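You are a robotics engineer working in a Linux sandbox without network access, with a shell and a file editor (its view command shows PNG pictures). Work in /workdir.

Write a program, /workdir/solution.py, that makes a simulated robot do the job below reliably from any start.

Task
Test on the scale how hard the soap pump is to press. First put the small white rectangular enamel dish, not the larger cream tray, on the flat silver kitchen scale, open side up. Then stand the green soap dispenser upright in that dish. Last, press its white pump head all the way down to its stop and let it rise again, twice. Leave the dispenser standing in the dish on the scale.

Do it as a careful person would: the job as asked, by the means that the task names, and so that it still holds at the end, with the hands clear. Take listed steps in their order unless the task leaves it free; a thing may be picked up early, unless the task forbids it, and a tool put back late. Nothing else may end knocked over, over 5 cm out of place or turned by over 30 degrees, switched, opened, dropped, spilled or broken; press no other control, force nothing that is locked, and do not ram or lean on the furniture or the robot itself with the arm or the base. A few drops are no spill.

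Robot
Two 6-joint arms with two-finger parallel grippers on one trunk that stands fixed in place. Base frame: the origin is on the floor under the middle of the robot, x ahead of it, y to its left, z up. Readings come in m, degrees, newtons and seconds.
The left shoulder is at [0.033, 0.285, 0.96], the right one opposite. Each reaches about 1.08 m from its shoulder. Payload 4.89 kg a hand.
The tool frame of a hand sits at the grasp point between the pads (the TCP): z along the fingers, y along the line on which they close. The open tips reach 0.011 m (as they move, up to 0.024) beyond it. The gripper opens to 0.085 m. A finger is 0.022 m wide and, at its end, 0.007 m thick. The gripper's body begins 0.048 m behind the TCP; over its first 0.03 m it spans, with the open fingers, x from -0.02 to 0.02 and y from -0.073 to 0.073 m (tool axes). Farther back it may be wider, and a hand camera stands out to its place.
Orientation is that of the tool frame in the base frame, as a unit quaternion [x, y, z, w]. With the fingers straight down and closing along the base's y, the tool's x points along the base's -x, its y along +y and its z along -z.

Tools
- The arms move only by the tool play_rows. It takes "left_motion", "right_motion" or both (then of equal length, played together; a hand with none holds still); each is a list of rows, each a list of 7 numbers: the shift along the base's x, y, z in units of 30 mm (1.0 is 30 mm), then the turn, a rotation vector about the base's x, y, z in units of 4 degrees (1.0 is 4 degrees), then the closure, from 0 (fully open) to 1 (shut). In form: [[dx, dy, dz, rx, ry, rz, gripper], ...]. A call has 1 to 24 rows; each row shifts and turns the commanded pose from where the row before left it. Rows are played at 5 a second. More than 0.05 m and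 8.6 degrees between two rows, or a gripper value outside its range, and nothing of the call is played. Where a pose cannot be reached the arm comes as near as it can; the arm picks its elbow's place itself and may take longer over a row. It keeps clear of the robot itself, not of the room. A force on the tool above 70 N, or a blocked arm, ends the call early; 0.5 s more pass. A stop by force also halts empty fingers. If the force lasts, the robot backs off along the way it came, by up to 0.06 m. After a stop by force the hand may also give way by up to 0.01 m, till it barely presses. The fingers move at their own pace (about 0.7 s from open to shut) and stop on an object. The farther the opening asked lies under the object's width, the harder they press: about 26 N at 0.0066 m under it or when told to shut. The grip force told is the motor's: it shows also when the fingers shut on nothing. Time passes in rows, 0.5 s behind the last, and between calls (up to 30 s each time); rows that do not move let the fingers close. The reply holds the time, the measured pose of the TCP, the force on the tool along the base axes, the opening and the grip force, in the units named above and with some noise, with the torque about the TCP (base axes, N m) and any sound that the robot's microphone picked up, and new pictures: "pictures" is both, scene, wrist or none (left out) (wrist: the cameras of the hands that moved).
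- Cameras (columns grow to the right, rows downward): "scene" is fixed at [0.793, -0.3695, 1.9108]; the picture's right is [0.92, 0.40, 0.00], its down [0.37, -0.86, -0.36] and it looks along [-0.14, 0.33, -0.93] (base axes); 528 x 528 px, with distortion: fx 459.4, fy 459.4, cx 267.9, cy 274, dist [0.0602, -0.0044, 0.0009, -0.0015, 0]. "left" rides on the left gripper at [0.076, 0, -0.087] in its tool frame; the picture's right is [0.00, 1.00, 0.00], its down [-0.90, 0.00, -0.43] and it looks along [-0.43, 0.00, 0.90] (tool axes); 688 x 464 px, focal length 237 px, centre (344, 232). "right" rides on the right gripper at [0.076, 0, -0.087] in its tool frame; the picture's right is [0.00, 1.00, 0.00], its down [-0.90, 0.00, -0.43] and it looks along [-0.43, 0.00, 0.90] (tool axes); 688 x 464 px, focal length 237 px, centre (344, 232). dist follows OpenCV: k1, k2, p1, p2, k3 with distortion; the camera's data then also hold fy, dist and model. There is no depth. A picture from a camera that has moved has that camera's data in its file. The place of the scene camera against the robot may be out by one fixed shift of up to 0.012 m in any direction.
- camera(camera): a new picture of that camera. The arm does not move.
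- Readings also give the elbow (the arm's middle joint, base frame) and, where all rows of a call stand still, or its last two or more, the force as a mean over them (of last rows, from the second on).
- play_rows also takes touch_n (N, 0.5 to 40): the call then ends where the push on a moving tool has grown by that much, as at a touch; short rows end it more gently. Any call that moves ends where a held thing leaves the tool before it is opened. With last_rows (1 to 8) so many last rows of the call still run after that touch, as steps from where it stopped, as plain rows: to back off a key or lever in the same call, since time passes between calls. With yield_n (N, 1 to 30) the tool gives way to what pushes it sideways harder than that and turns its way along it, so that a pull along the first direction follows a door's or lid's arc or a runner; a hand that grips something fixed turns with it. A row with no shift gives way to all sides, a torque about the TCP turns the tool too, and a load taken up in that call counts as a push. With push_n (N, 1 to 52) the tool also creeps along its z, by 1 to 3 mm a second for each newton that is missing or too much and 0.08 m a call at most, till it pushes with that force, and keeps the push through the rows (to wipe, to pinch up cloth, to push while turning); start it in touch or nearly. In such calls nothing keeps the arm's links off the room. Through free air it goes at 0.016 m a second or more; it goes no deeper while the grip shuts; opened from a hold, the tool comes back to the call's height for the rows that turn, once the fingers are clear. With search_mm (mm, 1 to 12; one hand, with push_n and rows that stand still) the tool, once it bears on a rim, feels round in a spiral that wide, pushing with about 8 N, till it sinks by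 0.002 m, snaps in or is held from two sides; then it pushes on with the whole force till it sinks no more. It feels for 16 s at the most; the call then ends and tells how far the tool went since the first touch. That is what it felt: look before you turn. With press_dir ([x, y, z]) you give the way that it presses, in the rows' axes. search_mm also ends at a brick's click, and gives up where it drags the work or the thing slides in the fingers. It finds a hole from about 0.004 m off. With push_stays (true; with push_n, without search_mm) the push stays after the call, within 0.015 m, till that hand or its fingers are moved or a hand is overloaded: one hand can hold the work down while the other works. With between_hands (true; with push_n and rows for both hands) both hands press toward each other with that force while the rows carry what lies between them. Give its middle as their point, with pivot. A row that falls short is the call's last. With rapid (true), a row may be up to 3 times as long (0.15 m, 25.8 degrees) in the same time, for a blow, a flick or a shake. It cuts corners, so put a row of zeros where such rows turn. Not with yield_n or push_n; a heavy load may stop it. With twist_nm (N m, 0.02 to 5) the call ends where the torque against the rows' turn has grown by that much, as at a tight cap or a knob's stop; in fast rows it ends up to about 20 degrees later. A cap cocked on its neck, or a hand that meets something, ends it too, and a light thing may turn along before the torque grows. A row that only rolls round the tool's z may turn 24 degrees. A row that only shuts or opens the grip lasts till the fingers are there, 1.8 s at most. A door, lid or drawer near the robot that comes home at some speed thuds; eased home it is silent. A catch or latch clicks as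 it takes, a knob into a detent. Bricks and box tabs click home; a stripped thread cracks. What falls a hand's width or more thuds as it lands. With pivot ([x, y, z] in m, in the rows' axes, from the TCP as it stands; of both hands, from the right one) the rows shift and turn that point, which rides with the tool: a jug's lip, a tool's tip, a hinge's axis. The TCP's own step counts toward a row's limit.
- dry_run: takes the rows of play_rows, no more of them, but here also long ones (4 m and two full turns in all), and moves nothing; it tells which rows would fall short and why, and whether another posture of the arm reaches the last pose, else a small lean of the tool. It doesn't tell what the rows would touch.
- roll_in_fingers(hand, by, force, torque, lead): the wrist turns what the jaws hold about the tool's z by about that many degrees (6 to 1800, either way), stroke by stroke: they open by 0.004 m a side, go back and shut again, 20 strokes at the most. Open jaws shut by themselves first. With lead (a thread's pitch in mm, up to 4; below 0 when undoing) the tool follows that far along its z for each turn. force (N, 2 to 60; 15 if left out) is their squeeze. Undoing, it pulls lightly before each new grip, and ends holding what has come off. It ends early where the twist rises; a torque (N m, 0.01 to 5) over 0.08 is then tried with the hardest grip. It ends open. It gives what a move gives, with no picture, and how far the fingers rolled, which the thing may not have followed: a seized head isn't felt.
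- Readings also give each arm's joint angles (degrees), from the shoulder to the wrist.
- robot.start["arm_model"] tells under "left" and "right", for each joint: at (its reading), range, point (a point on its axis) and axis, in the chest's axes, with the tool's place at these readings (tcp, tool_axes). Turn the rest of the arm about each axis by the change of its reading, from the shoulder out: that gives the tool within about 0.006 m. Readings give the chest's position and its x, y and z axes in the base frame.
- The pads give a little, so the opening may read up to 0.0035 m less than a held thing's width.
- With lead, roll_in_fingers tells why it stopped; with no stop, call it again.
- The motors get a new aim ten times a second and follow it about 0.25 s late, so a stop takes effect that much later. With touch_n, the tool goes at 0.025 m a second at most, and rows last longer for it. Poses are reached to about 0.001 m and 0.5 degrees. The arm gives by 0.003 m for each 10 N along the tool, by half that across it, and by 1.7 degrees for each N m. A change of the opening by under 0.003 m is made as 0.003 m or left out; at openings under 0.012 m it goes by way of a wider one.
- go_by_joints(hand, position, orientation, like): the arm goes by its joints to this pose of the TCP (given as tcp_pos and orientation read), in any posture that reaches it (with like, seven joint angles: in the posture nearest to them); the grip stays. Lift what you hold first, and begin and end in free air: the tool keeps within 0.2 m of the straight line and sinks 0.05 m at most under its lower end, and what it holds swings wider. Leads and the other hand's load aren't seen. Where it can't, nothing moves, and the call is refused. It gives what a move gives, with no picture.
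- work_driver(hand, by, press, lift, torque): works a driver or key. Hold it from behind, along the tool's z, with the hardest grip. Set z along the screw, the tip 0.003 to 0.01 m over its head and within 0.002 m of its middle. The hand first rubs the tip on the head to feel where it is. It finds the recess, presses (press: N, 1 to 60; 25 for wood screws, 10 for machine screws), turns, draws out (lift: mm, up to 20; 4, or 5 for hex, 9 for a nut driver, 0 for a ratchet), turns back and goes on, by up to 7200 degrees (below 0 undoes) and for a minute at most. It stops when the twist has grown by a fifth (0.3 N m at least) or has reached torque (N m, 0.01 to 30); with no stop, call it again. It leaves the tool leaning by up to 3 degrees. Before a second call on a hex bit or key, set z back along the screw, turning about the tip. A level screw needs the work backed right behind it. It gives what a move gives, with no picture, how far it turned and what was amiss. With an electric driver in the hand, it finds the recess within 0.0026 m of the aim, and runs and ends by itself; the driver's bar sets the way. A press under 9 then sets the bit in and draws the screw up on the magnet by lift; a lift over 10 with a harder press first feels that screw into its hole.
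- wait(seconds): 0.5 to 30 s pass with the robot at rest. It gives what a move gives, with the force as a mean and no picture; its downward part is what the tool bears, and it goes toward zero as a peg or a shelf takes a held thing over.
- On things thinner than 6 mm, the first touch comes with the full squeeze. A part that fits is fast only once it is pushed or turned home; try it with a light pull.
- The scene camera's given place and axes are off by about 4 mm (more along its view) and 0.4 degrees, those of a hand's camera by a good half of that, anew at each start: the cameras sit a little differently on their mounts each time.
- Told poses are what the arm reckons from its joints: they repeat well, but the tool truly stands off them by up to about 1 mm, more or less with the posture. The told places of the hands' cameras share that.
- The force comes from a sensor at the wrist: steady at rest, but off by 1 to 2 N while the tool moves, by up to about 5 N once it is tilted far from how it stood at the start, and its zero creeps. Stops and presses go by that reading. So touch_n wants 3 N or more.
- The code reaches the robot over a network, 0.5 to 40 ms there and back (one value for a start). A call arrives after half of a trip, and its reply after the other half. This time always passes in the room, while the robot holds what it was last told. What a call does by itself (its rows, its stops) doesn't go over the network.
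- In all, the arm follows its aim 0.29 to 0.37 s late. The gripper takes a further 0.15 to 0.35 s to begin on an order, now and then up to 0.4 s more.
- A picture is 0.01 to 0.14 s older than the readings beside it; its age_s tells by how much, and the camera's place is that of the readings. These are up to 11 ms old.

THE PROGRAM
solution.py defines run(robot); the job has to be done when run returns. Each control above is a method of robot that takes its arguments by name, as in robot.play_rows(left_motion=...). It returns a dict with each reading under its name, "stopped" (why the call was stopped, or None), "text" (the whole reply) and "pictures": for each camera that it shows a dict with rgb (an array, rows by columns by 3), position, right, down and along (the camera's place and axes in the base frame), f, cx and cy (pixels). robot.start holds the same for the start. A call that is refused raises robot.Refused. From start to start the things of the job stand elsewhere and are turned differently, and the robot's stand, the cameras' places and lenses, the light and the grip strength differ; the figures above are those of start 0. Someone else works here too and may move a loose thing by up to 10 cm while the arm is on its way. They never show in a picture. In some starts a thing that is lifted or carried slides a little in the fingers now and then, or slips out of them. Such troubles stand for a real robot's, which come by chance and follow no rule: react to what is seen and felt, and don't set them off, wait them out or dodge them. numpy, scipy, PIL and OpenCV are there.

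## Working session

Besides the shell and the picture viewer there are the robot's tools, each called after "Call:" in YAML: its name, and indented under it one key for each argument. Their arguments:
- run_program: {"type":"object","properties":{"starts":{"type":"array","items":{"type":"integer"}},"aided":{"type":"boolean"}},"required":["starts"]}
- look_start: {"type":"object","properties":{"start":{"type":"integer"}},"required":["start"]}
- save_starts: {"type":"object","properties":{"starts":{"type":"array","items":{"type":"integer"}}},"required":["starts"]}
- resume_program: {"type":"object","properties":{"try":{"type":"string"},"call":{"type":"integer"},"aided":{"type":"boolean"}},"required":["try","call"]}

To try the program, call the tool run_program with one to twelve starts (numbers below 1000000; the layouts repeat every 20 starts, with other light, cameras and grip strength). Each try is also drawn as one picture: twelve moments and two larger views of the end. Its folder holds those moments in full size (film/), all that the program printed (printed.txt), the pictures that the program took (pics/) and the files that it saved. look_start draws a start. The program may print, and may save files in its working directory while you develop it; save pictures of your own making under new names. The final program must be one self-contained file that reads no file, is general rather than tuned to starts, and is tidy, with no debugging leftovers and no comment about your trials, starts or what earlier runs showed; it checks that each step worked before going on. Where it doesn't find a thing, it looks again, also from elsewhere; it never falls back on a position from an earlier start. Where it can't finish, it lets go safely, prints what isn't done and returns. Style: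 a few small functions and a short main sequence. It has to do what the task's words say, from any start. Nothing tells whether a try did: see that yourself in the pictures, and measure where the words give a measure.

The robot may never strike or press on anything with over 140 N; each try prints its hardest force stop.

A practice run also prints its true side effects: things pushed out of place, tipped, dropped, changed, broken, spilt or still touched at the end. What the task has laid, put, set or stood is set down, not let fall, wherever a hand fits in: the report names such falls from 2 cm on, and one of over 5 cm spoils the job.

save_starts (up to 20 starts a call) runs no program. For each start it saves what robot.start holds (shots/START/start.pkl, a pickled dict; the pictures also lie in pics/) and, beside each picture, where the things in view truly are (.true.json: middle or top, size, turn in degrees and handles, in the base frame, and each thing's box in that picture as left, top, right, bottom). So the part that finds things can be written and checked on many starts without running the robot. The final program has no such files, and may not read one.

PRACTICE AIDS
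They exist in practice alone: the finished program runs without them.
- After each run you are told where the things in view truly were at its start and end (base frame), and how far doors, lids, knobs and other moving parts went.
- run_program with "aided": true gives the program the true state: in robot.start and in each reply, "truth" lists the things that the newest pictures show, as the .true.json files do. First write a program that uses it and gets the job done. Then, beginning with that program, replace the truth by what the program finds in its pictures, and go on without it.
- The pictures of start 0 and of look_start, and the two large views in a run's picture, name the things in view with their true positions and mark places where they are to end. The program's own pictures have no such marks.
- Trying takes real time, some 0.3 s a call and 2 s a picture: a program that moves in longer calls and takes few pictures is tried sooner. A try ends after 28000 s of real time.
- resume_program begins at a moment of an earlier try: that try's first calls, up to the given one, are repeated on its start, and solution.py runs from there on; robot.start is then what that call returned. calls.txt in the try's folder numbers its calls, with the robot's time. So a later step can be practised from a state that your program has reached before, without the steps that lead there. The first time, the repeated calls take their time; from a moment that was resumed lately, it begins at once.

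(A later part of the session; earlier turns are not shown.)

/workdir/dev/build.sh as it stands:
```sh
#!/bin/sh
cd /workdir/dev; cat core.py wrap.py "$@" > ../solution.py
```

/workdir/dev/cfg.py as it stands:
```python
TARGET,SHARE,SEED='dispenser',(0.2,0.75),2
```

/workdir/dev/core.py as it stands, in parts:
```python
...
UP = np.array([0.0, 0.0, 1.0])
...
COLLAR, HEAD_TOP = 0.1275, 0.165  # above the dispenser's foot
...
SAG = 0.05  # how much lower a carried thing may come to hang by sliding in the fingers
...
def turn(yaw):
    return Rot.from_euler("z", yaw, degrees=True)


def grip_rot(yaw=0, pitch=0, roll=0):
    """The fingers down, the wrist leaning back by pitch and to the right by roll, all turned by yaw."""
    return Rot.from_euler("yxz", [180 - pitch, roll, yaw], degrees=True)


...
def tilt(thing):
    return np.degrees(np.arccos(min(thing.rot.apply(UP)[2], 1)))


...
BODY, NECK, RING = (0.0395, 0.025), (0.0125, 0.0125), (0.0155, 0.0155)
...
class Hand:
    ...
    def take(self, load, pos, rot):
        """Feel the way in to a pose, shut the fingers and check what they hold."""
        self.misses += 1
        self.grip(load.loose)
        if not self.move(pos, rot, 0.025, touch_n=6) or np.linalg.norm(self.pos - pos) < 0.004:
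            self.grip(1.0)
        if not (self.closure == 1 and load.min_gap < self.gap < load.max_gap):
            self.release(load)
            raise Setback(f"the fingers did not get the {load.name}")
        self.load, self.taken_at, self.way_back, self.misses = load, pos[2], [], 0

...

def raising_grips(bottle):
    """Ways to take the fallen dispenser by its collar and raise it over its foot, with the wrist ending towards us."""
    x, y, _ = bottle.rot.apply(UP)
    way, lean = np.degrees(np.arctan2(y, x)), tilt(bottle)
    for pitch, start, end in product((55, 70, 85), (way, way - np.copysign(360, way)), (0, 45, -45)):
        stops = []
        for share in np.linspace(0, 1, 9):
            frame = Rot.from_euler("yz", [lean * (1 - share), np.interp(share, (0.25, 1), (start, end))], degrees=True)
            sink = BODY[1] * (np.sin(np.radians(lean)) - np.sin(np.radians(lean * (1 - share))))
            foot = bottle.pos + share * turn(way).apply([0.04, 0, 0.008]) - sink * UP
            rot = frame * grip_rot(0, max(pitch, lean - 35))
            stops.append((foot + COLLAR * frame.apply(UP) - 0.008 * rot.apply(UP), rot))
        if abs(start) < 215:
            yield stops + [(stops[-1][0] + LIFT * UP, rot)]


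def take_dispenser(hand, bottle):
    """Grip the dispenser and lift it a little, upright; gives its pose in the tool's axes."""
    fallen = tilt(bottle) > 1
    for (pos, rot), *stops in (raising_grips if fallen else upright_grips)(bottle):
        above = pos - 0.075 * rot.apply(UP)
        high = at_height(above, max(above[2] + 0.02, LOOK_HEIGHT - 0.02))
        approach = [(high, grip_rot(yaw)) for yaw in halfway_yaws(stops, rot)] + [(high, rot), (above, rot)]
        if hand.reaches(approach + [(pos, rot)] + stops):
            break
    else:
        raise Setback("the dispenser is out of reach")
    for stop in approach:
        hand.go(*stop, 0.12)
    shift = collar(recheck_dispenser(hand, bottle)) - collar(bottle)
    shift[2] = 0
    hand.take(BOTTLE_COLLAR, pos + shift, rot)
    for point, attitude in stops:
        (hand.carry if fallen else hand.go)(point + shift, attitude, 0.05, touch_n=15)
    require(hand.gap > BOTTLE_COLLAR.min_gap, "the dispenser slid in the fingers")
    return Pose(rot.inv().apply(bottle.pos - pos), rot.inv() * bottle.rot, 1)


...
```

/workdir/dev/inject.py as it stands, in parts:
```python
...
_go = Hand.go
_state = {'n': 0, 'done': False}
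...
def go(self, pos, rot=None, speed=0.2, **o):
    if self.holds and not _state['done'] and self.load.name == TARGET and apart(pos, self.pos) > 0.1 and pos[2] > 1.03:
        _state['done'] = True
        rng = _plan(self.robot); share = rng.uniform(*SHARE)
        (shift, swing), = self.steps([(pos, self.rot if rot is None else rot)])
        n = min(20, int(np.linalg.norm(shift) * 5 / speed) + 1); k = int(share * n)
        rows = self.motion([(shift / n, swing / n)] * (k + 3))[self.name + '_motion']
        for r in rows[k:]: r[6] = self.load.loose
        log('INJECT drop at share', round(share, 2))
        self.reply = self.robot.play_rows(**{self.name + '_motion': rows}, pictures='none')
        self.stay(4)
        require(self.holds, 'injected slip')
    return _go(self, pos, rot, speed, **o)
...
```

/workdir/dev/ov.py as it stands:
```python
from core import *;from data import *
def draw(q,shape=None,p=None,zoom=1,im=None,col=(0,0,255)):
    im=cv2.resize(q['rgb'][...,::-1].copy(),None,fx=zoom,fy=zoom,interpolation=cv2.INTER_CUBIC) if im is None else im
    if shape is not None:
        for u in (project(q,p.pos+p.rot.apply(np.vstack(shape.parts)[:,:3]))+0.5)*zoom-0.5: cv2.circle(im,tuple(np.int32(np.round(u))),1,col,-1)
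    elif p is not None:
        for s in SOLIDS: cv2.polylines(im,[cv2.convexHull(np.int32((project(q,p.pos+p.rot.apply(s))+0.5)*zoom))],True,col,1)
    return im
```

```bash
cd /workdir; grep -E "^ *(74|75|76|94|114|134|15[4-9]|16[0-9]) " runs/016_start30/log.txt | cut -c1-120; python3 - <<'E'
import sys; sys.path.insert(0,'dev')
from ov import *
cv2.imwrite('dev/a.png',np.hstack([draw(rec(f'runs/016_start30/rec_{n:03d}_left.pkl')) for n in (67,72)]))
E
for s in 31 33 35; do sed -n '/INJECT/,$p' runs/016_start$s/log.txt | grep -E -A18 "spot_dispenser" | head -18 | grep -E "spot_disp|touch_n" | cut -c1-75; done
```

```text
 74 157s l [640, 81, 928] F [0.9, 0.3, 0.1] g 0.0592 {'touch_n': 6} stopped in row 18 (left hand): the force on the tool
 75 160s l [618, 71, 984] F [1.0, 0.7, -1.2] g 0.0592   
 76 162s l [618, 71, 1089] F [1.0, 0.4, -1.0] g 0.0592   
 94 202s l [640, 81, 927] F [0.9, 0.8, -0.7] g 0.0592 {'touch_n': 6} stopped in row 18 (left hand): the force on the too
114 248s l [639, 83, 929] F [0.9, -0.3, -1.0] g 0.0592 {'touch_n': 6} stopped in row 17 (left hand): the force on the to
134 293s l [641, 84, 928] F [1.5, -0.8, -0.6] g 0.0597 {'touch_n': 6} stopped in row 17 (left hand): the force on the to
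154 338s l [641, 85, 928] F [0.7, -0.2, -0.1] g 0.0597 {'touch_n': 6} stopped in row 18 (left hand): the force on the to
155 341s l [642, 84, 937] F [-0.6, -0.8, 14.0] g 0.0307   
156 342s l [644, 87, 938] F [1.0, -0.3, -0.9] g 0.0307 {'touch_n': 15}  
157 344s l [649, 89, 965] F [1.2, -0.2, -2.5] g 0.0307 {'touch_n': 15}  
158 347s l [684, 59, 982] F [-0.4, 0.7, -0.9] g 0.0307 {'touch_n': 15}  
159 350s l [723, 54, 995] F [-0.6, 0.2, -1.5] g 0.0307 {'touch_n': 15}  
160 352s l [748, 71, 1004] F [-0.2, -1.4, -0.2] g 0.0307 {'touch_n': 15}  
161 354s l [755, 97, 1009] F [-1.4, -1.2, 0.0] g 0.0307 {'touch_n': 15}  
162 357s l [742, 117, 1011] F [-1.5, -1.8, 0.3] g 0.0307 {'touch_n': 15}  
163 359s l [716, 123, 1009] F [0.8, -0.9, 1.7] g 0.0307 {'touch_n': 15}  
164 361s l [715, 123, 1047] F [-0.6, -0.4, -3.4] g 0.0307 {'touch_n': 15}  
165 364s l [716, 124, 1096] F [0.1, -0.3, -3.9] g 0.0307   
166 369s l [692, 348, 1096] F [-0.1, -0.7, -3.5] g 0.0307   
167 pic left B [0.704, 0.347, 1.028] 85.0 2 D [0.699, 0.124, 0.891] -90.0 0
168 370s l [684, 346, 1096] F [0.0, -0.6, -3.7] g 0.0307   
169 376s l [684, 345, 1056] F [0.5, -0.2, -3.4] g 0.0307 {'touch_n': 3}  
      spot_dispenser bottle [733, 170, 880] h-3 t94 s0.91 ERR [-1, -2, 0] y
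 74 156s l [737, 301, 877] F [0.5, -0.3, 0.9] g 0.0592 {'touch_n': 6}  
 76 160s l [737, 303, 904] F [0.5, -0.1, -1.6] g 0.0304 {'touch_n': 15}  
 77 162s l [737, 300, 930] F [0.4, 0.5, -0.8] g 0.0304 {'touch_n': 15}  
 78 164s l [764, 288, 953] F [-0.6, 0.3, -2.8] g 0.0304 {'touch_n': 15}  
 79 167s l [781, 267, 972] F [-0.7, -0.9, -3.1] g 0.0304 {'touch_n': 15}  
 80 169s l [784, 242, 985] F [-1.6, -1.2, -3.3] g 0.0304 {'touch_n': 15}  
 81 171s l [774, 221, 994] F [-2.3, -1.7, -2.5] g 0.0304 {'touch_n': 15}  
 82 173s l [753, 209, 997] F [-2.6, -2.5, -1.4] g 0.0304 {'touch_n': 15}  
 83 175s l [726, 208, 994] F [-3.2, -3.5, -1.8] g 0.0304 {'touch_n': 15}  
 84 178s l [727, 208, 1035] F [-3.8, -3.0, -2.2] g 0.0304 {'touch_n': 15}  
      spot_dispenser bottle [611, 215, 868] h12 t90 s0.90 ERR [5, 1, -6] y-
 74 153s l [579, 342, 875] F [-1.2, 1.3, 0.6] g 0.0592 {'touch_n': 6}  
 76 157s l [579, 343, 900] F [-1.0, 0.7, -2.0] g 0.0304 {'touch_n': 15}  
 77 159s l [579, 339, 925] F [-0.8, -0.2, -1.3] g 0.0304 {'touch_n': 15}  
 78 162s l [612, 332, 946] F [-0.6, 0.2, -2.4] g 0.0304 {'touch_n': 15}  
 79 164s l [636, 315, 963] F [-0.3, -0.4, -2.7] g 0.0304 {'touch_n': 15}  
 80 166s l [642, 289, 975] F [0.0, -0.2, -2.1] g 0.0304 {'touch_n': 15}  
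 81 168s l [637, 266, 982] F [-0.1, -0.7, -1.9] g 0.0304 {'touch_n': 15}  
 82 170s l [617, 252, 986] F [0.0, -1.1, -1.4] g 0.0304 {'touch_n': 15}  
 83 172s l [590, 251, 983] F [-0.3, -0.2, -2.1] g 0.0304 {'touch_n': 15}  
 84 175s l [591, 251, 1023] F [-0.6, -0.6, -1.8] g 0.0304 {'touch_n': 15}  
      spot_dispenser bottle [610, 236, 878] h15 t95 s0.91 ERR [2, -2, -1] y
 75 160s l [575, 363, 874] F [-1.6, -1.7, -0.1] g 0.0592 {'touch_n': 6}  
 77 164s l [575, 365, 901] F [-1.5, -1.1, -2.4] g 0.0304 {'touch_n': 15}  
 78 166s l [575, 362, 928] F [-0.5, -0.9, -1.9] g 0.0304 {'touch_n': 15}  
 79 169s l [610, 358, 951] F [-0.7, 0.1, -1.5] g 0.0304 {'touch_n': 15}  
 80 172s l [636, 341, 970] F [0.3, -0.4, -2.4] g 0.0304 {'touch_n': 15}  
 81 174s l [646, 315, 984] F [0.3, 0.1, -2.3] g 0.0304 {'touch_n': 15}  
 82 176s l [639, 291, 993] F [1.9, 0.5, -2.6] g 0.0304 {'touch_n': 15}  
 83 178s l [620, 275, 996] F [1.8, 0.2, -3.6] g 0.0304 {'touch_n': 15}  
 84 180s l [592, 273, 993] F [1.4, -0.5, -2.8] g 0.0304 {'touch_n': 15}  
 85 183s l [592, 274, 1033] F [0.8, -0.3, -3.7] g 0.0304 {'touch_n': 15}  
```

View /workdir/dev/a.png

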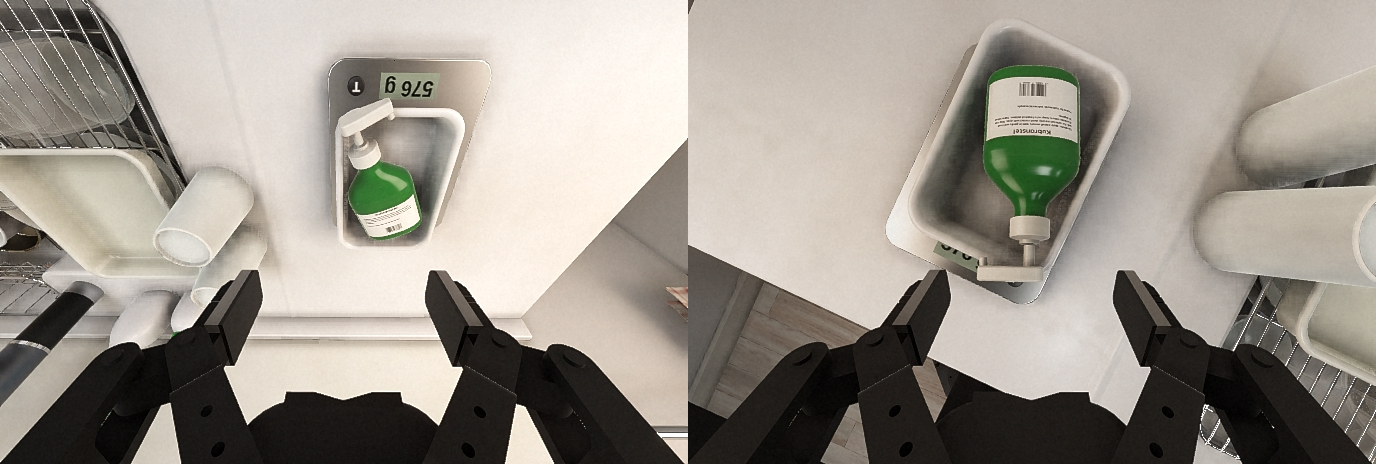

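```bash
cd /workdir/dev; python3 - <<'E'
s=open('core.py').read()
s=s.replace("np.linalg.norm(self.pos - pos) < 0.004:","np.linalg.norm(self.pos - pos) < 0.008:")
old=s[s.index('def raising_grips'):s.index('def take_dispenser')]
s=s.replace(old,'''def raising_grips(bottle):
    """Ways to take the fallen dispenser by its collar and raise it over its foot, with the wrist ending towards us."""
    x, y, _ = bottle.rot.apply(UP)
    way, lean = np.degrees(np.arctan2(y, x)), tilt(bottle)
    for pitch, start, end in product((55, 70, 85), (way, way - np.copysign(360, way)), (0, 45, -45)):
        stops = []
        for share in np.linspace(0, 1, 9):
            frame = Rot.from_euler("yz", [lean * (1 - share), np.interp(share, (0.25, 1), (start, end))], degrees=True)
            sink = BODY[1] * (np.sin(np.radians(lean)) - np.sin(np.radians(lean * (1 - share))))
            lift = np.interp(share, (0, 0.5, 1), (0, 0.005, SAG))
            foot = bottle.pos + turn(way).apply([0.04 * share, 0, lift - sink])
            rot = frame * grip_rot(0, max(pitch, lean - 35))
            stops.append((foot + COLLAR * frame.apply(UP) - 0.008 * rot.apply(UP), rot))
        if abs(start) < 215:
            yield stops


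''')
open('core.py','w').write(s)
s=open('inject.py').read()
s=s.replace("        _state['done'] = True\n","        _state['n'] += 1\n        if _state['n'] <= SKIP: return _go(self, pos, rot, speed, **o)\n        _state['done'] = True\n")
open('inject.py','w').write(s)
E
echo "TARGET,SHARE,SEED,SKIP='dish',(0.0,0.95),2,1" > cfg.py; ./build.sh cfg.py inject.py
```

```text
(no output)
```

Call:
run_program:
  starts: [36,37,38,39]
  aided: true

```text
start 36: the program ran to its end; ended at 238 s after 121 calls; force stops 0; side effects: white tray was dropped, not set down; white enamel dish was let fall 14 cm into its place; picture: runs/017_start36/film.png
truly, at the start (base frame, m): white enamel dish middle [0.82, -0.293, 0.883], turned -91.0 degrees; kitchen scale pan top [0.748, 0.13, 0.868], turned -90.0 degrees; soap dispenser middle [0.738, 0.354, 0.918], turned -25.0 degrees; soap dispenser pump middle [0.729, 0.358, 1.008], slid to -0.0 (shut 0.0, open 0.013); glass tumbler middle [0.646, -0.218, 0.901], turned -90.0 degrees; glass tumbler middle [0.652, -0.304, 0.901], turned -90.0 degrees; kitchen scale tare button middle [0.644, 0.075, 0.869], slid to -0.0 (shut 0.0, open 0.002); kitchen scale middle [0.73, 0.13, 0.859], turned -90.0 degrees
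truly, at the end (base frame, m): white enamel dish middle [0.748, 0.127, 0.891], turned -90.0 degrees; kitchen scale pan top [0.748, 0.13, 0.868], turned -90.0 degrees; soap dispenser middle [0.746, 0.127, 0.94], turned -11.0 degrees; soap dispenser pump middle [0.736, 0.129, 1.03], slid to -0.0 (shut 0.0, open 0.013); glass tumbler middle [0.652, -0.304, 0.901], turned -90.0 degrees; glass tumbler middle [0.646, -0.218, 0.901], turned -90.0 degrees
truly, parts that move: soap dispenser pump slides from 0 (shut) to 13 (open) mm: -0 at the start, -0 to 13 on the way, -0 at the end; kitchen scale tare button slides from 0 (shut) to 2 (open) mm: -0 at the start, -0 to -0 on the way, -0 at the end; top linen unit drawer slides from 0 (shut) to 495 (open) mm: 0 at the start, 0 to 0 on the way, 0 at the end; blue spray trigger turns from 0 (shut) to 20 (open) degrees: -0 at the start, -0 to -0 on the way, -0 at the end; tap spout turns from 0 (shut) to -55 (open) degrees: 0 at the start, 0 to 0 on the way, 0 at the end; tap lever turns from 0 (shut) to 50 (open) degrees: 0 at the start, 0 to 0 on the way, 0 at the end; water heat dial turns from 0 (shut) to 120 (open) degrees: 0 at the start, 0 to 0 on the way, 0 at the end; rinse water key slides from 0 (shut) to 3 (open) mm: -0 at the start, -0 to -0 on the way, -0 at the end
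Setback in putting the dish on the scale: injected slip.
Done. The pump reached its stop at no more than 16 N.

start 37: the program ran to its end; ended at 184 s after 91 calls; force stops 0; side effects: white tray was dropped, not set down; white enamel dish was let fall 16 cm into its place; picture: runs/017_start37/film.png
truly, at the start (base frame, m): white enamel dish middle [0.82, -0.393, 0.883], turned -91.0 degrees; kitchen scale pan top [0.748, 0.03, 0.868], turned -90.0 degrees; soap dispenser middle [0.758, 0.203, 0.918], turned 24.0 degrees; soap dispenser pump middle [0.749, 0.199, 1.008], slid to -0.0 (shut 0.0, open 0.013)
truly, at the end (base frame, m): white enamel dish middle [0.742, 0.026, 0.891], turned -90.0 degrees; kitchen scale pan top [0.748, 0.03, 0.868], turned -90.0 degrees; soap dispenser middle [0.739, 0.027, 0.94], turned 4.0 degrees; soap dispenser pump middle [0.729, 0.026, 1.03], slid to -0.0 (shut 0.0, open 0.013); glass tumbler middle [0.653, -0.404, 0.901], turned -90.0 degrees; glass tumbler middle [0.646, -0.318, 0.901], turned -90.0 degrees
truly, parts that move: soap dispenser pump slides from 0 (shut) to 13 (open) mm: -0 at the start, -0 to 13 on the way, -0 at the end; kitchen scale tare button slides from 0 (shut) to 2 (open) mm: -0 at the start, -0 to -0 on the way, -0 at the end; top linen unit drawer slides from 0 (shut) to 495 (open) mm: 0 at the start, 0 to 0 on the way, 0 at the end; tap spout turns from 0 (shut) to -55 (open) degrees: 0 at the start, 0 to 0 on the way, 0 at the end; blue spray trigger turns from 0 (shut) to 20 (open) degrees: -0 at the start, -0 to -0 on the way, -0 at the end; green spray trigger turns from 0 (shut) to 20 (open) degrees: -0 at the start, -0 to -0 on the way, -0 at the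 end; tap lever turns from 0 (shut) to 50 (open) degrees: 0 at the start, 0 to 0 on the way, 0 at the end; water heat dial turns from 0 (shut) to 120 (open) degrees: 0 at the start, 0 to 0 on the way, 0 at the end
Setback in putting the dish on the scale: injected slip.
Done. The pump reached its stop at no more than 16 N.

start 38: the program ran to its end; ended at 241 s after 122 calls; force stops 0; side effects: none; picture: runs/017_start38/film.png
truly, at the start (base frame, m): white enamel dish middle [0.72, -0.343, 0.883], turned -91.0 degrees; kitchen scale pan top [0.648, 0.08, 0.868], turned -90.0 degrees; soap dispenser middle [0.783, 0.385, 0.918], turned 6.0 degrees; soap dispenser pump middle [0.773, 0.384, 1.008], slid to -0.0 (shut 0.0, open 0.013); glass tumbler middle [0.546, -0.268, 0.901], turned -90.0 degrees; kitchen scale tare button middle [0.544, 0.025, 0.869], slid to -0.0 (shut 0.0, open 0.002)
truly, at the end (base frame, m): white enamel dish middle [0.649, 0.078, 0.891], turned -90.0 degrees; kitchen scale pan top [0.648, 0.08, 0.868], turned -90.0 degrees; soap dispenser middle [0.644, 0.078, 0.94], turned 2.0 degrees; soap dispenser pump middle [0.634, 0.078, 1.03], slid to -0.0 (shut 0.0, open 0.013); glass tumbler middle [0.553, -0.354, 0.901], turned -90.0 degrees; glass tumbler middle [0.546, -0.268, 0.901], turned -90.0 degrees; tap spout middle [0.81, -0.576, 1.194], turned to 0.0 degrees (shut 0.0, open -55.0)
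truly, parts that move: soap dispenser pump slides from 0 (shut) to 13 (open) mm: -0 at the start, -0 to 13 on the way, -0 at the end; kitchen scale tare button slides from 0 (shut) to 2 (open) mm: -0 at the start, -0 to -0 on the way, -0 at the end; tap spout turns from 0 (shut) to -55 (open) degrees: 0 at the start, 0 to 0 on the way, 0 at the end; top linen unit drawer slides from 0 (shut) to 495 (open) mm: 0 at the start, 0 to 0 on the way, 0 at the end; water heat dial turns from 0 (shut) to 120 (open) degrees: 0 at the start, 0 to 0 on the way, 0 at the end; blue spray trigger turns from 0 (shut) to 20 (open) degrees: -0 at the start, -0 to -0 on the way, -0 at the end; pure water key slides from 0 (shut) to 3 (open) mm: -0 at the start, -0 to -0 on the way, -0 at the end; tap lever turns from 0 (shut) to 50 (open) degrees: 0 at the start, 0 to 0 on the way, 0 at the end
Setback in putting the dish on the scale: injected slip.
Done. The pump reached its stop at no more than 20 N.

start 39: the program ran to its end; ended at 184 s after 92 calls; force stops 0; side effects: white tray was dropped, not set down; white enamel dish was let fall 15 cm into its place; picture: runs/017_start39/film.png
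truly, at the start (base frame, m): white enamel dish middle [0.77, -0.343, 0.883], turned -91.0 degrees; kitchen scale pan top [0.698, 0.08, 0.868], turned -90.0 degrees; soap dispenser middle [0.615, 0.314, 0.918], turned -133.0 degrees; soap dispenser pump middle [0.622, 0.321, 1.008], slid to -0.0 (shut 0.0, open 0.013); glass tumbler middle [0.596, -0.268, 0.901], turned -90.0 degrees; glass tumbler middle [0.602, -0.354, 0.901], turned -90.0 degrees; kitchen scale tare button middle [0.594, 0.025, 0.869], slid to -0.0 (shut 0.0, open 0.002); tall white cup middle [0.736, -0.165, 0.909], turned -90.0 degrees
truly, at the end (base frame, m): white enamel dish middle [0.709, 0.093, 0.891], turned -84.0 degrees; kitchen scale pan top [0.698, 0.08, 0.868], turned -90.0 degrees; soap dispenser middle [0.71, 0.098, 0.94], turned -172.0 degrees; soap dispenser pump middle [0.719, 0.099, 1.03], slid to -0.0 (shut 0.0, open 0.013); glass tumbler middle [0.602, -0.354, 0.901], turned -90.0 degrees; glass tumbler middle [0.596, -0.268, 0.901], turned -90.0 degrees
truly, parts that move: soap dispenser pump slides from 0 (shut) to 13 (open) mm: -0 at the start, -0 to 13 on the way, -0 at the end; kitchen scale tare button slides from 0 (shut) to 2 (open) mm: -0 at the start, -0 to -0 on the way, -0 at the end; top linen unit drawer slides from 0 (shut) to 495 (open) mm: 0 at the start, 0 to 0 on the way, 0 at the end; tap spout turns from 0 (shut) to -55 (open) degrees: 0 at the start, 0 to 0 on the way, 0 at the end; blue spray trigger turns from 0 (shut) to 20 (open) degrees: -0 at the start, -0 to -0 on the way, -0 at the end; tap lever turns from 0 (shut) to 50 (open) degrees: 0 at the start, 0 to 0 on the way, 0 at the end; water heat dial turns from 0 (shut) to 120 (open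) degrees: 0 at the start, 0 to 0 on the way, 0 at the end; rinse water key slides from 0 (shut) to 3 (open) mm: -0 at the start, -0 to -0 on the way, -0 at the end
Setback in putting the dish on the scale: injected slip.
Done. The pump reached its stop at no more than 16 N.
```

```bash
cd /workdir/dev; echo "TARGET,SHARE,SEED,SKIP='dish',(0.0,0.9),3,0" > cfg.py; ./build.sh cfg.py inject.py
```

```text
(no output)
```

Call:
run_program:
  starts: [40,41,42,43,44]
  aided: true

```text
start 40: the program ran to its end; ended at 249 s after 123 calls; force stops 0; side effects: none; picture: runs/018_start40/film.png
truly, at the start (base frame, m): white enamel dish middle [0.77, -0.343, 0.883], turned -91.0 degrees; kitchen scale pan top [0.698, 0.08, 0.868], turned -90.0 degrees; soap dispenser middle [0.868, 0.283, 0.918], turned -57.0 degrees; soap dispenser pump middle [0.863, 0.291, 1.008], slid to -0.0 (shut 0.0, open 0.013); glass tumbler middle [0.596, -0.268, 0.901], turned -90.0 degrees; glass tumbler middle [0.602, -0.354, 0.901], turned -90.0 degrees; tall white cup middle [0.736, -0.165, 0.909], turned -90.0 degrees
truly, at the end (base frame, m): white enamel dish middle [0.701, 0.081, 0.891], turned -91.0 degrees; kitchen scale pan top [0.698, 0.08, 0.868], turned -90.0 degrees; soap dispenser middle [0.7, 0.078, 0.94], turned -1.0 degrees; soap dispenser pump middle [0.69, 0.078, 1.03], slid to -0.0 (shut 0.0, open 0.013); glass tumbler middle [0.602, -0.354, 0.901], turned -90.0 degrees; glass tumbler middle [0.584, -0.269, 0.901], turned -86.0 degrees
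truly, parts that move: soap dispenser pump slides from 0 (shut) to 13 (open) mm: -0 at the start, -0 to 13 on the way, -0 at the end; kitchen scale tare button slides from 0 (shut) to 2 (open) mm: -0 at the start, -0 to -0 on the way, -0 at the end; top linen unit drawer slides from 0 (shut) to 495 (open) mm: 0 at the start, 0 to 0 on the way, 0 at the end; tap spout turns from 0 (shut) to -55 (open) degrees: 0 at the start, 0 to 0 on the way, 0 at the end; water heat dial turns from 0 (shut) to 120 (open) degrees: 0 at the start, 0 to 0 on the way, 0 at the end; blue spray trigger turns from 0 (shut) to 20 (open) degrees: -0 at the start, -0 to -0 on the way, -0 at the end; tap lever turns from 0 (shut) to 50 (open) degrees: 0 at the start, 0 to 0 on the way, 0 at the end; warm water key slides from 0 (shut) to 3 (open) mm: -0 at the start, -0 to -0 on the way, -0 at the end
Setback in putting the dish on the scale: injected slip.
Done. The pump reached its stop at no more than 20 N.

start 41: the program ran to its end; ended at 244 s after 121 calls; force stops 0; side effects: none; picture: runs/018_start41/film.png
truly, at the start (base frame, m): white enamel dish middle [0.77, -0.293, 0.883], turned -91.0 degrees; kitchen scale pan top [0.698, 0.13, 0.868], turned -90.0 degrees; soap dispenser middle [0.762, 0.279, 0.918], turned 136.0 degrees; soap dispenser pump middle [0.769, 0.272, 1.008], slid to -0.0 (shut 0.0, open 0.013); glass tumbler middle [0.596, -0.218, 0.901], turned -90.0 degrees; kitchen scale tare button middle [0.594, 0.075, 0.869], slid to -0.0 (shut 0.0, open 0.002)
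truly, at the end (base frame, m): white enamel dish middle [0.7, 0.126, 0.891], turned -90.0 degrees; kitchen scale pan top [0.698, 0.13, 0.868], turned -90.0 degrees; soap dispenser middle [0.703, 0.126, 0.94], turned 176.0 degrees; soap dispenser pump middle [0.713, 0.125, 1.03], slid to -0.0 (shut 0.0, open 0.013); glass tumbler middle [0.603, -0.304, 0.901], turned -90.0 degrees; glass tumbler middle [0.596, -0.218, 0.901], turned -90.0 degrees
truly, parts that move: soap dispenser pump slides from 0 (shut) to 13 (open) mm: -0 at the start, -0 to 13 on the way, -0 at the end; kitchen scale tare button slides from 0 (shut) to 2 (open) mm: -0 at the start, -0 to -0 on the way, -0 at the end; top linen unit drawer slides from 0 (shut) to 495 (open) mm: 0 at the start, 0 to 0 on the way, 0 at the end; blue spray trigger turns from 0 (shut) to 20 (open) degrees: -0 at the start, -0 to -0 on the way, -0 at the end; tap spout turns from 0 (shut) to -55 (open) degrees: 0 at the start, 0 to 0 on the way, 0 at the end; tap lever turns from 0 (shut) to 50 (open) degrees: 0 at the start, 0 to 0 on the way, 0 at the end; water heat dial turns from 0 (shut) to 120 (open) degrees: 0 at the start, 0 to 0 on the way, 0 at the end; rinse water key slides from 0 (shut) to 3 (open) mm: -0 at the start, -0 to -0 on the way, -0 at the end
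Setback in putting the dish on the scale: injected slip.
Done. The pump reached its stop at no more than 16 N.

start 42: the program ran to its end; ended at 245 s after 121 calls; force stops 0; side effects: none; picture: runs/018_start42/film.png
truly, at the start (base frame, m): white enamel dish middle [0.77, -0.293, 0.883], turned -91.0 degrees; kitchen scale pan top [0.698, 0.13, 0.868], turned -90.0 degrees; soap dispenser middle [0.617, 0.364, 0.918], turned 56.0 degrees; soap dispenser pump middle [0.611, 0.356, 1.008], slid to -0.0 (shut 0.0, open 0.013); glass tumbler middle [0.596, -0.218, 0.901], turned -90.0 degrees
truly, at the end (base frame, m): white enamel dish middle [0.698, 0.14, 0.891], turned -90.0 degrees; kitchen scale pan top [0.698, 0.13, 0.868], turned -90.0 degrees; soap dispenser middle [0.693, 0.143, 0.94], turned 8.0 degrees; soap dispenser pump middle [0.683, 0.142, 1.03], slid to -0.0 (shut 0.0, open 0.013); glass tumbler middle [0.602, -0.304, 0.901], turned -90.0 degrees; glass tumbler middle [0.596, -0.218, 0.901], turned -90.0 degrees
truly, parts that move: soap dispenser pump slides from 0 (shut) to 13 (open) mm: -0 at the start, -0 to 13 on the way, -0 at the end; kitchen scale tare button slides from 0 (shut) to 2 (open) mm: -0 at the start, -0 to -0 on the way, -0 at the end; top linen unit drawer slides from 0 (shut) to 495 (open) mm: 0 at the start, 0 to 0 on the way, 0 at the end; water heat dial turns from 0 (shut) to 120 (open) degrees: 0 at the start, 0 to 0 on the way, 0 at the end; blue spray trigger turns from 0 (shut) to 20 (open) degrees: -0 at the start, -0 to -0 on the way, -0 at the end; tap spout turns from 0 (shut) to -55 (open) degrees: 0 at the start, 0 to 0 on the way, 0 at the end; tap lever turns from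 0 (shut) to 50 (open) degrees: 0 at the start, 0 to 0 on the way, 0 at the end; rinse water key slides from 0 (shut) to 3 (open) mm: -0 at the start, -0 to -0 on the way, -0 at the end
Setback in putting the dish on the scale: injected slip.
Done. The pump reached its stop at no more than 20 N.

start 43: the program ran to its end; ended at 247 s after 122 calls; force stops 0; side effects: none; picture: runs/018_start43/film.png
truly, at the start (base frame, m): white enamel dish middle [0.72, -0.293, 0.883], turned -91.0 degrees; kitchen scale pan top [0.648, 0.13, 0.868], turned -90.0 degrees; soap dispenser middle [0.688, 0.396, 0.918], turned -57.0 degrees; soap dispenser pump middle [0.683, 0.404, 1.008], slid to -0.0 (shut 0.0, open 0.013); glass tumbler middle [0.546, -0.218, 0.901], turned -90.0 degrees; glass tumbler middle [0.553, -0.304, 0.901], turned -90.0 degrees; tall white cup middle [0.686, -0.115, 0.909], turned -90.0 degrees; kitchen scale tare button middle [0.544, 0.075, 0.869], slid to -0.0 (shut 0.0, open 0.002); wire draining rack middle [0.673, -0.27, 0.853], turned -90.0 degrees; tall white cup middle [0.786, -0.115, 0.909], turned -90.0 degrees; cream enamel tray middle [0.717, -0.268, 0.877], turned -89.0 degrees
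truly, at the end (base frame, m): white enamel dish middle [0.647, 0.126, 0.891], turned -90.0 degrees; kitchen scale pan top [0.648, 0.13, 0.868], turned -90.0 degrees; soap dispenser middle [0.644, 0.126, 0.94], turned -4.0 degrees; soap dispenser pump middle [0.634, 0.127, 1.03], slid to -0.0 (shut 0.0, open 0.013); glass tumbler middle [0.553, -0.304, 0.901], turned -90.0 degrees; glass tumbler middle [0.546, -0.218, 0.901], turned -90.0 degrees; tap spout middle [0.81, -0.526, 1.194], turned to 0.0 degrees (shut 0.0, open -55.0)
truly, parts that move: soap dispenser pump slides from 0 (shut) to 13 (open) mm: -0 at the start, -0 to 13 on the way, -0 at the end; kitchen scale tare button slides from 0 (shut) to 2 (open) mm: -0 at the start, -0 to -0 on the way, -0 at the end; tap spout turns from 0 (shut) to -55 (open) degrees: 0 at the start, 0 to 0 on the way, 0 at the end; top linen unit drawer slides from 0 (shut) to 495 (open) mm: 0 at the start, 0 to 0 on the way, 0 at the end; blue spray trigger turns from 0 (shut) to 20 (open) degrees: -0 at the start, -0 to -0 on the way, -0 at the end; tap lever turns from 0 (shut) to 50 (open) degrees: 0 at the start, 0 to 0 on the way, 0 at the end; water heat dial turns from 0 (shut) to 120 (open) degrees: 0 at the start, 0 to 0 on the way, 0 at the end; rinse water key slides from 0 (shut) to 3 (open) mm: -0 at the start, -0 to -0 on the way, -0 at the end
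Setback in putting the dish on the scale: injected slip.
Done. The pump reached its stop at no more than 20 N.

start 44: the program ran to its end; ended at 1038 s after 338 calls; force stops 0; side effects: white tray tipped; white tray was dropped, not set down; white tray doesn't lie flat; white enamel dish was let fall 14 cm into its place; picture: runs/018_start44/film.png
truly, at the start (base frame, m): white enamel dish middle [0.77, -0.343, 0.883], turned -91.0 degrees; kitchen scale pan top [0.698, 0.08, 0.868], turned -90.0 degrees; soap dispenser middle [0.794, 0.23, 0.918], turned -114.0 degrees; soap dispenser pump middle [0.798, 0.239, 1.008], slid to -0.0 (shut 0.0, open 0.013); glass tumbler middle [0.596, -0.268, 0.901], turned -90.0 degrees; glass tumbler middle [0.602, -0.354, 0.901], turned -90.0 degrees; kitchen scale tare button middle [0.594, 0.025, 0.869], slid to -0.0 (shut 0.0, open 0.002); kitchen scale middle [0.68, 0.08, 0.859], turned -90.0 degrees
truly, at the end (base frame, m): white enamel dish middle [0.712, -0.104, 0.905], turned -74.0 degrees; kitchen scale pan top [0.698, 0.08, 0.868], turned -90.0 degrees; soap dispenser middle [0.794, 0.23, 0.918], turned -114.0 degrees; soap dispenser pump middle [0.798, 0.239, 1.008], slid to -0.0 (shut 0.0, open 0.013); glass tumbler middle [0.602, -0.354, 0.901], turned -90.0 degrees; glass tumbler middle [0.596, -0.268, 0.901], turned -90.0 degrees
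truly, parts that move: soap dispenser pump slides from 0 (shut) to 13 (open) mm: -0 at the start, -0 to -0 on the way, -0 at the end; kitchen scale tare button slides from 0 (shut) to 2 (open) mm: -0 at the start, -0 to -0 on the way, -0 at the end; top linen unit drawer slides from 0 (shut) to 495 (open) mm: 0 at the start, 0 to 0 on the way, 0 at the end; water heat dial turns from 0 (shut) to 120 (open) degrees: 0 at the start, 0 to 0 on the way, 0 at the end; blue spray trigger turns from 0 (shut) to 20 (open) degrees: -0 at the start, -0 to -0 on the way, -0 at the end; tap spout turns from 0 (shut) to -55 (open) degrees: 0 at the start, 0 to 0 on the way, 0 at the end; tap lever turns from 0 (shut) to 50 (open) degrees: 0 at the start, 0 to 0 on the way, 0 at the end; rinse water key slides from 0 (shut) to 3 (open) mm: -0 at the start, -0 to -0 on the way, -0 at the end
Setback in putting the dish on the scale: injected slip.
Setback in putting the dish on the scale: the dish was not found.
Setback in putting the dish on the scale: the dish was not found.
Setback in putting the dish on the scale: the dish was not found.
Setback in putting the dish on the scale: the dish was not found.
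Setback in putting the dish on the scale: the dish was not found.
Setback in putting the dish on the scale: the dish was not found.
Setback in putting the dish on the scale: the dish was not found.
Not done: putting the dish on the scale, and all that follows it.
```

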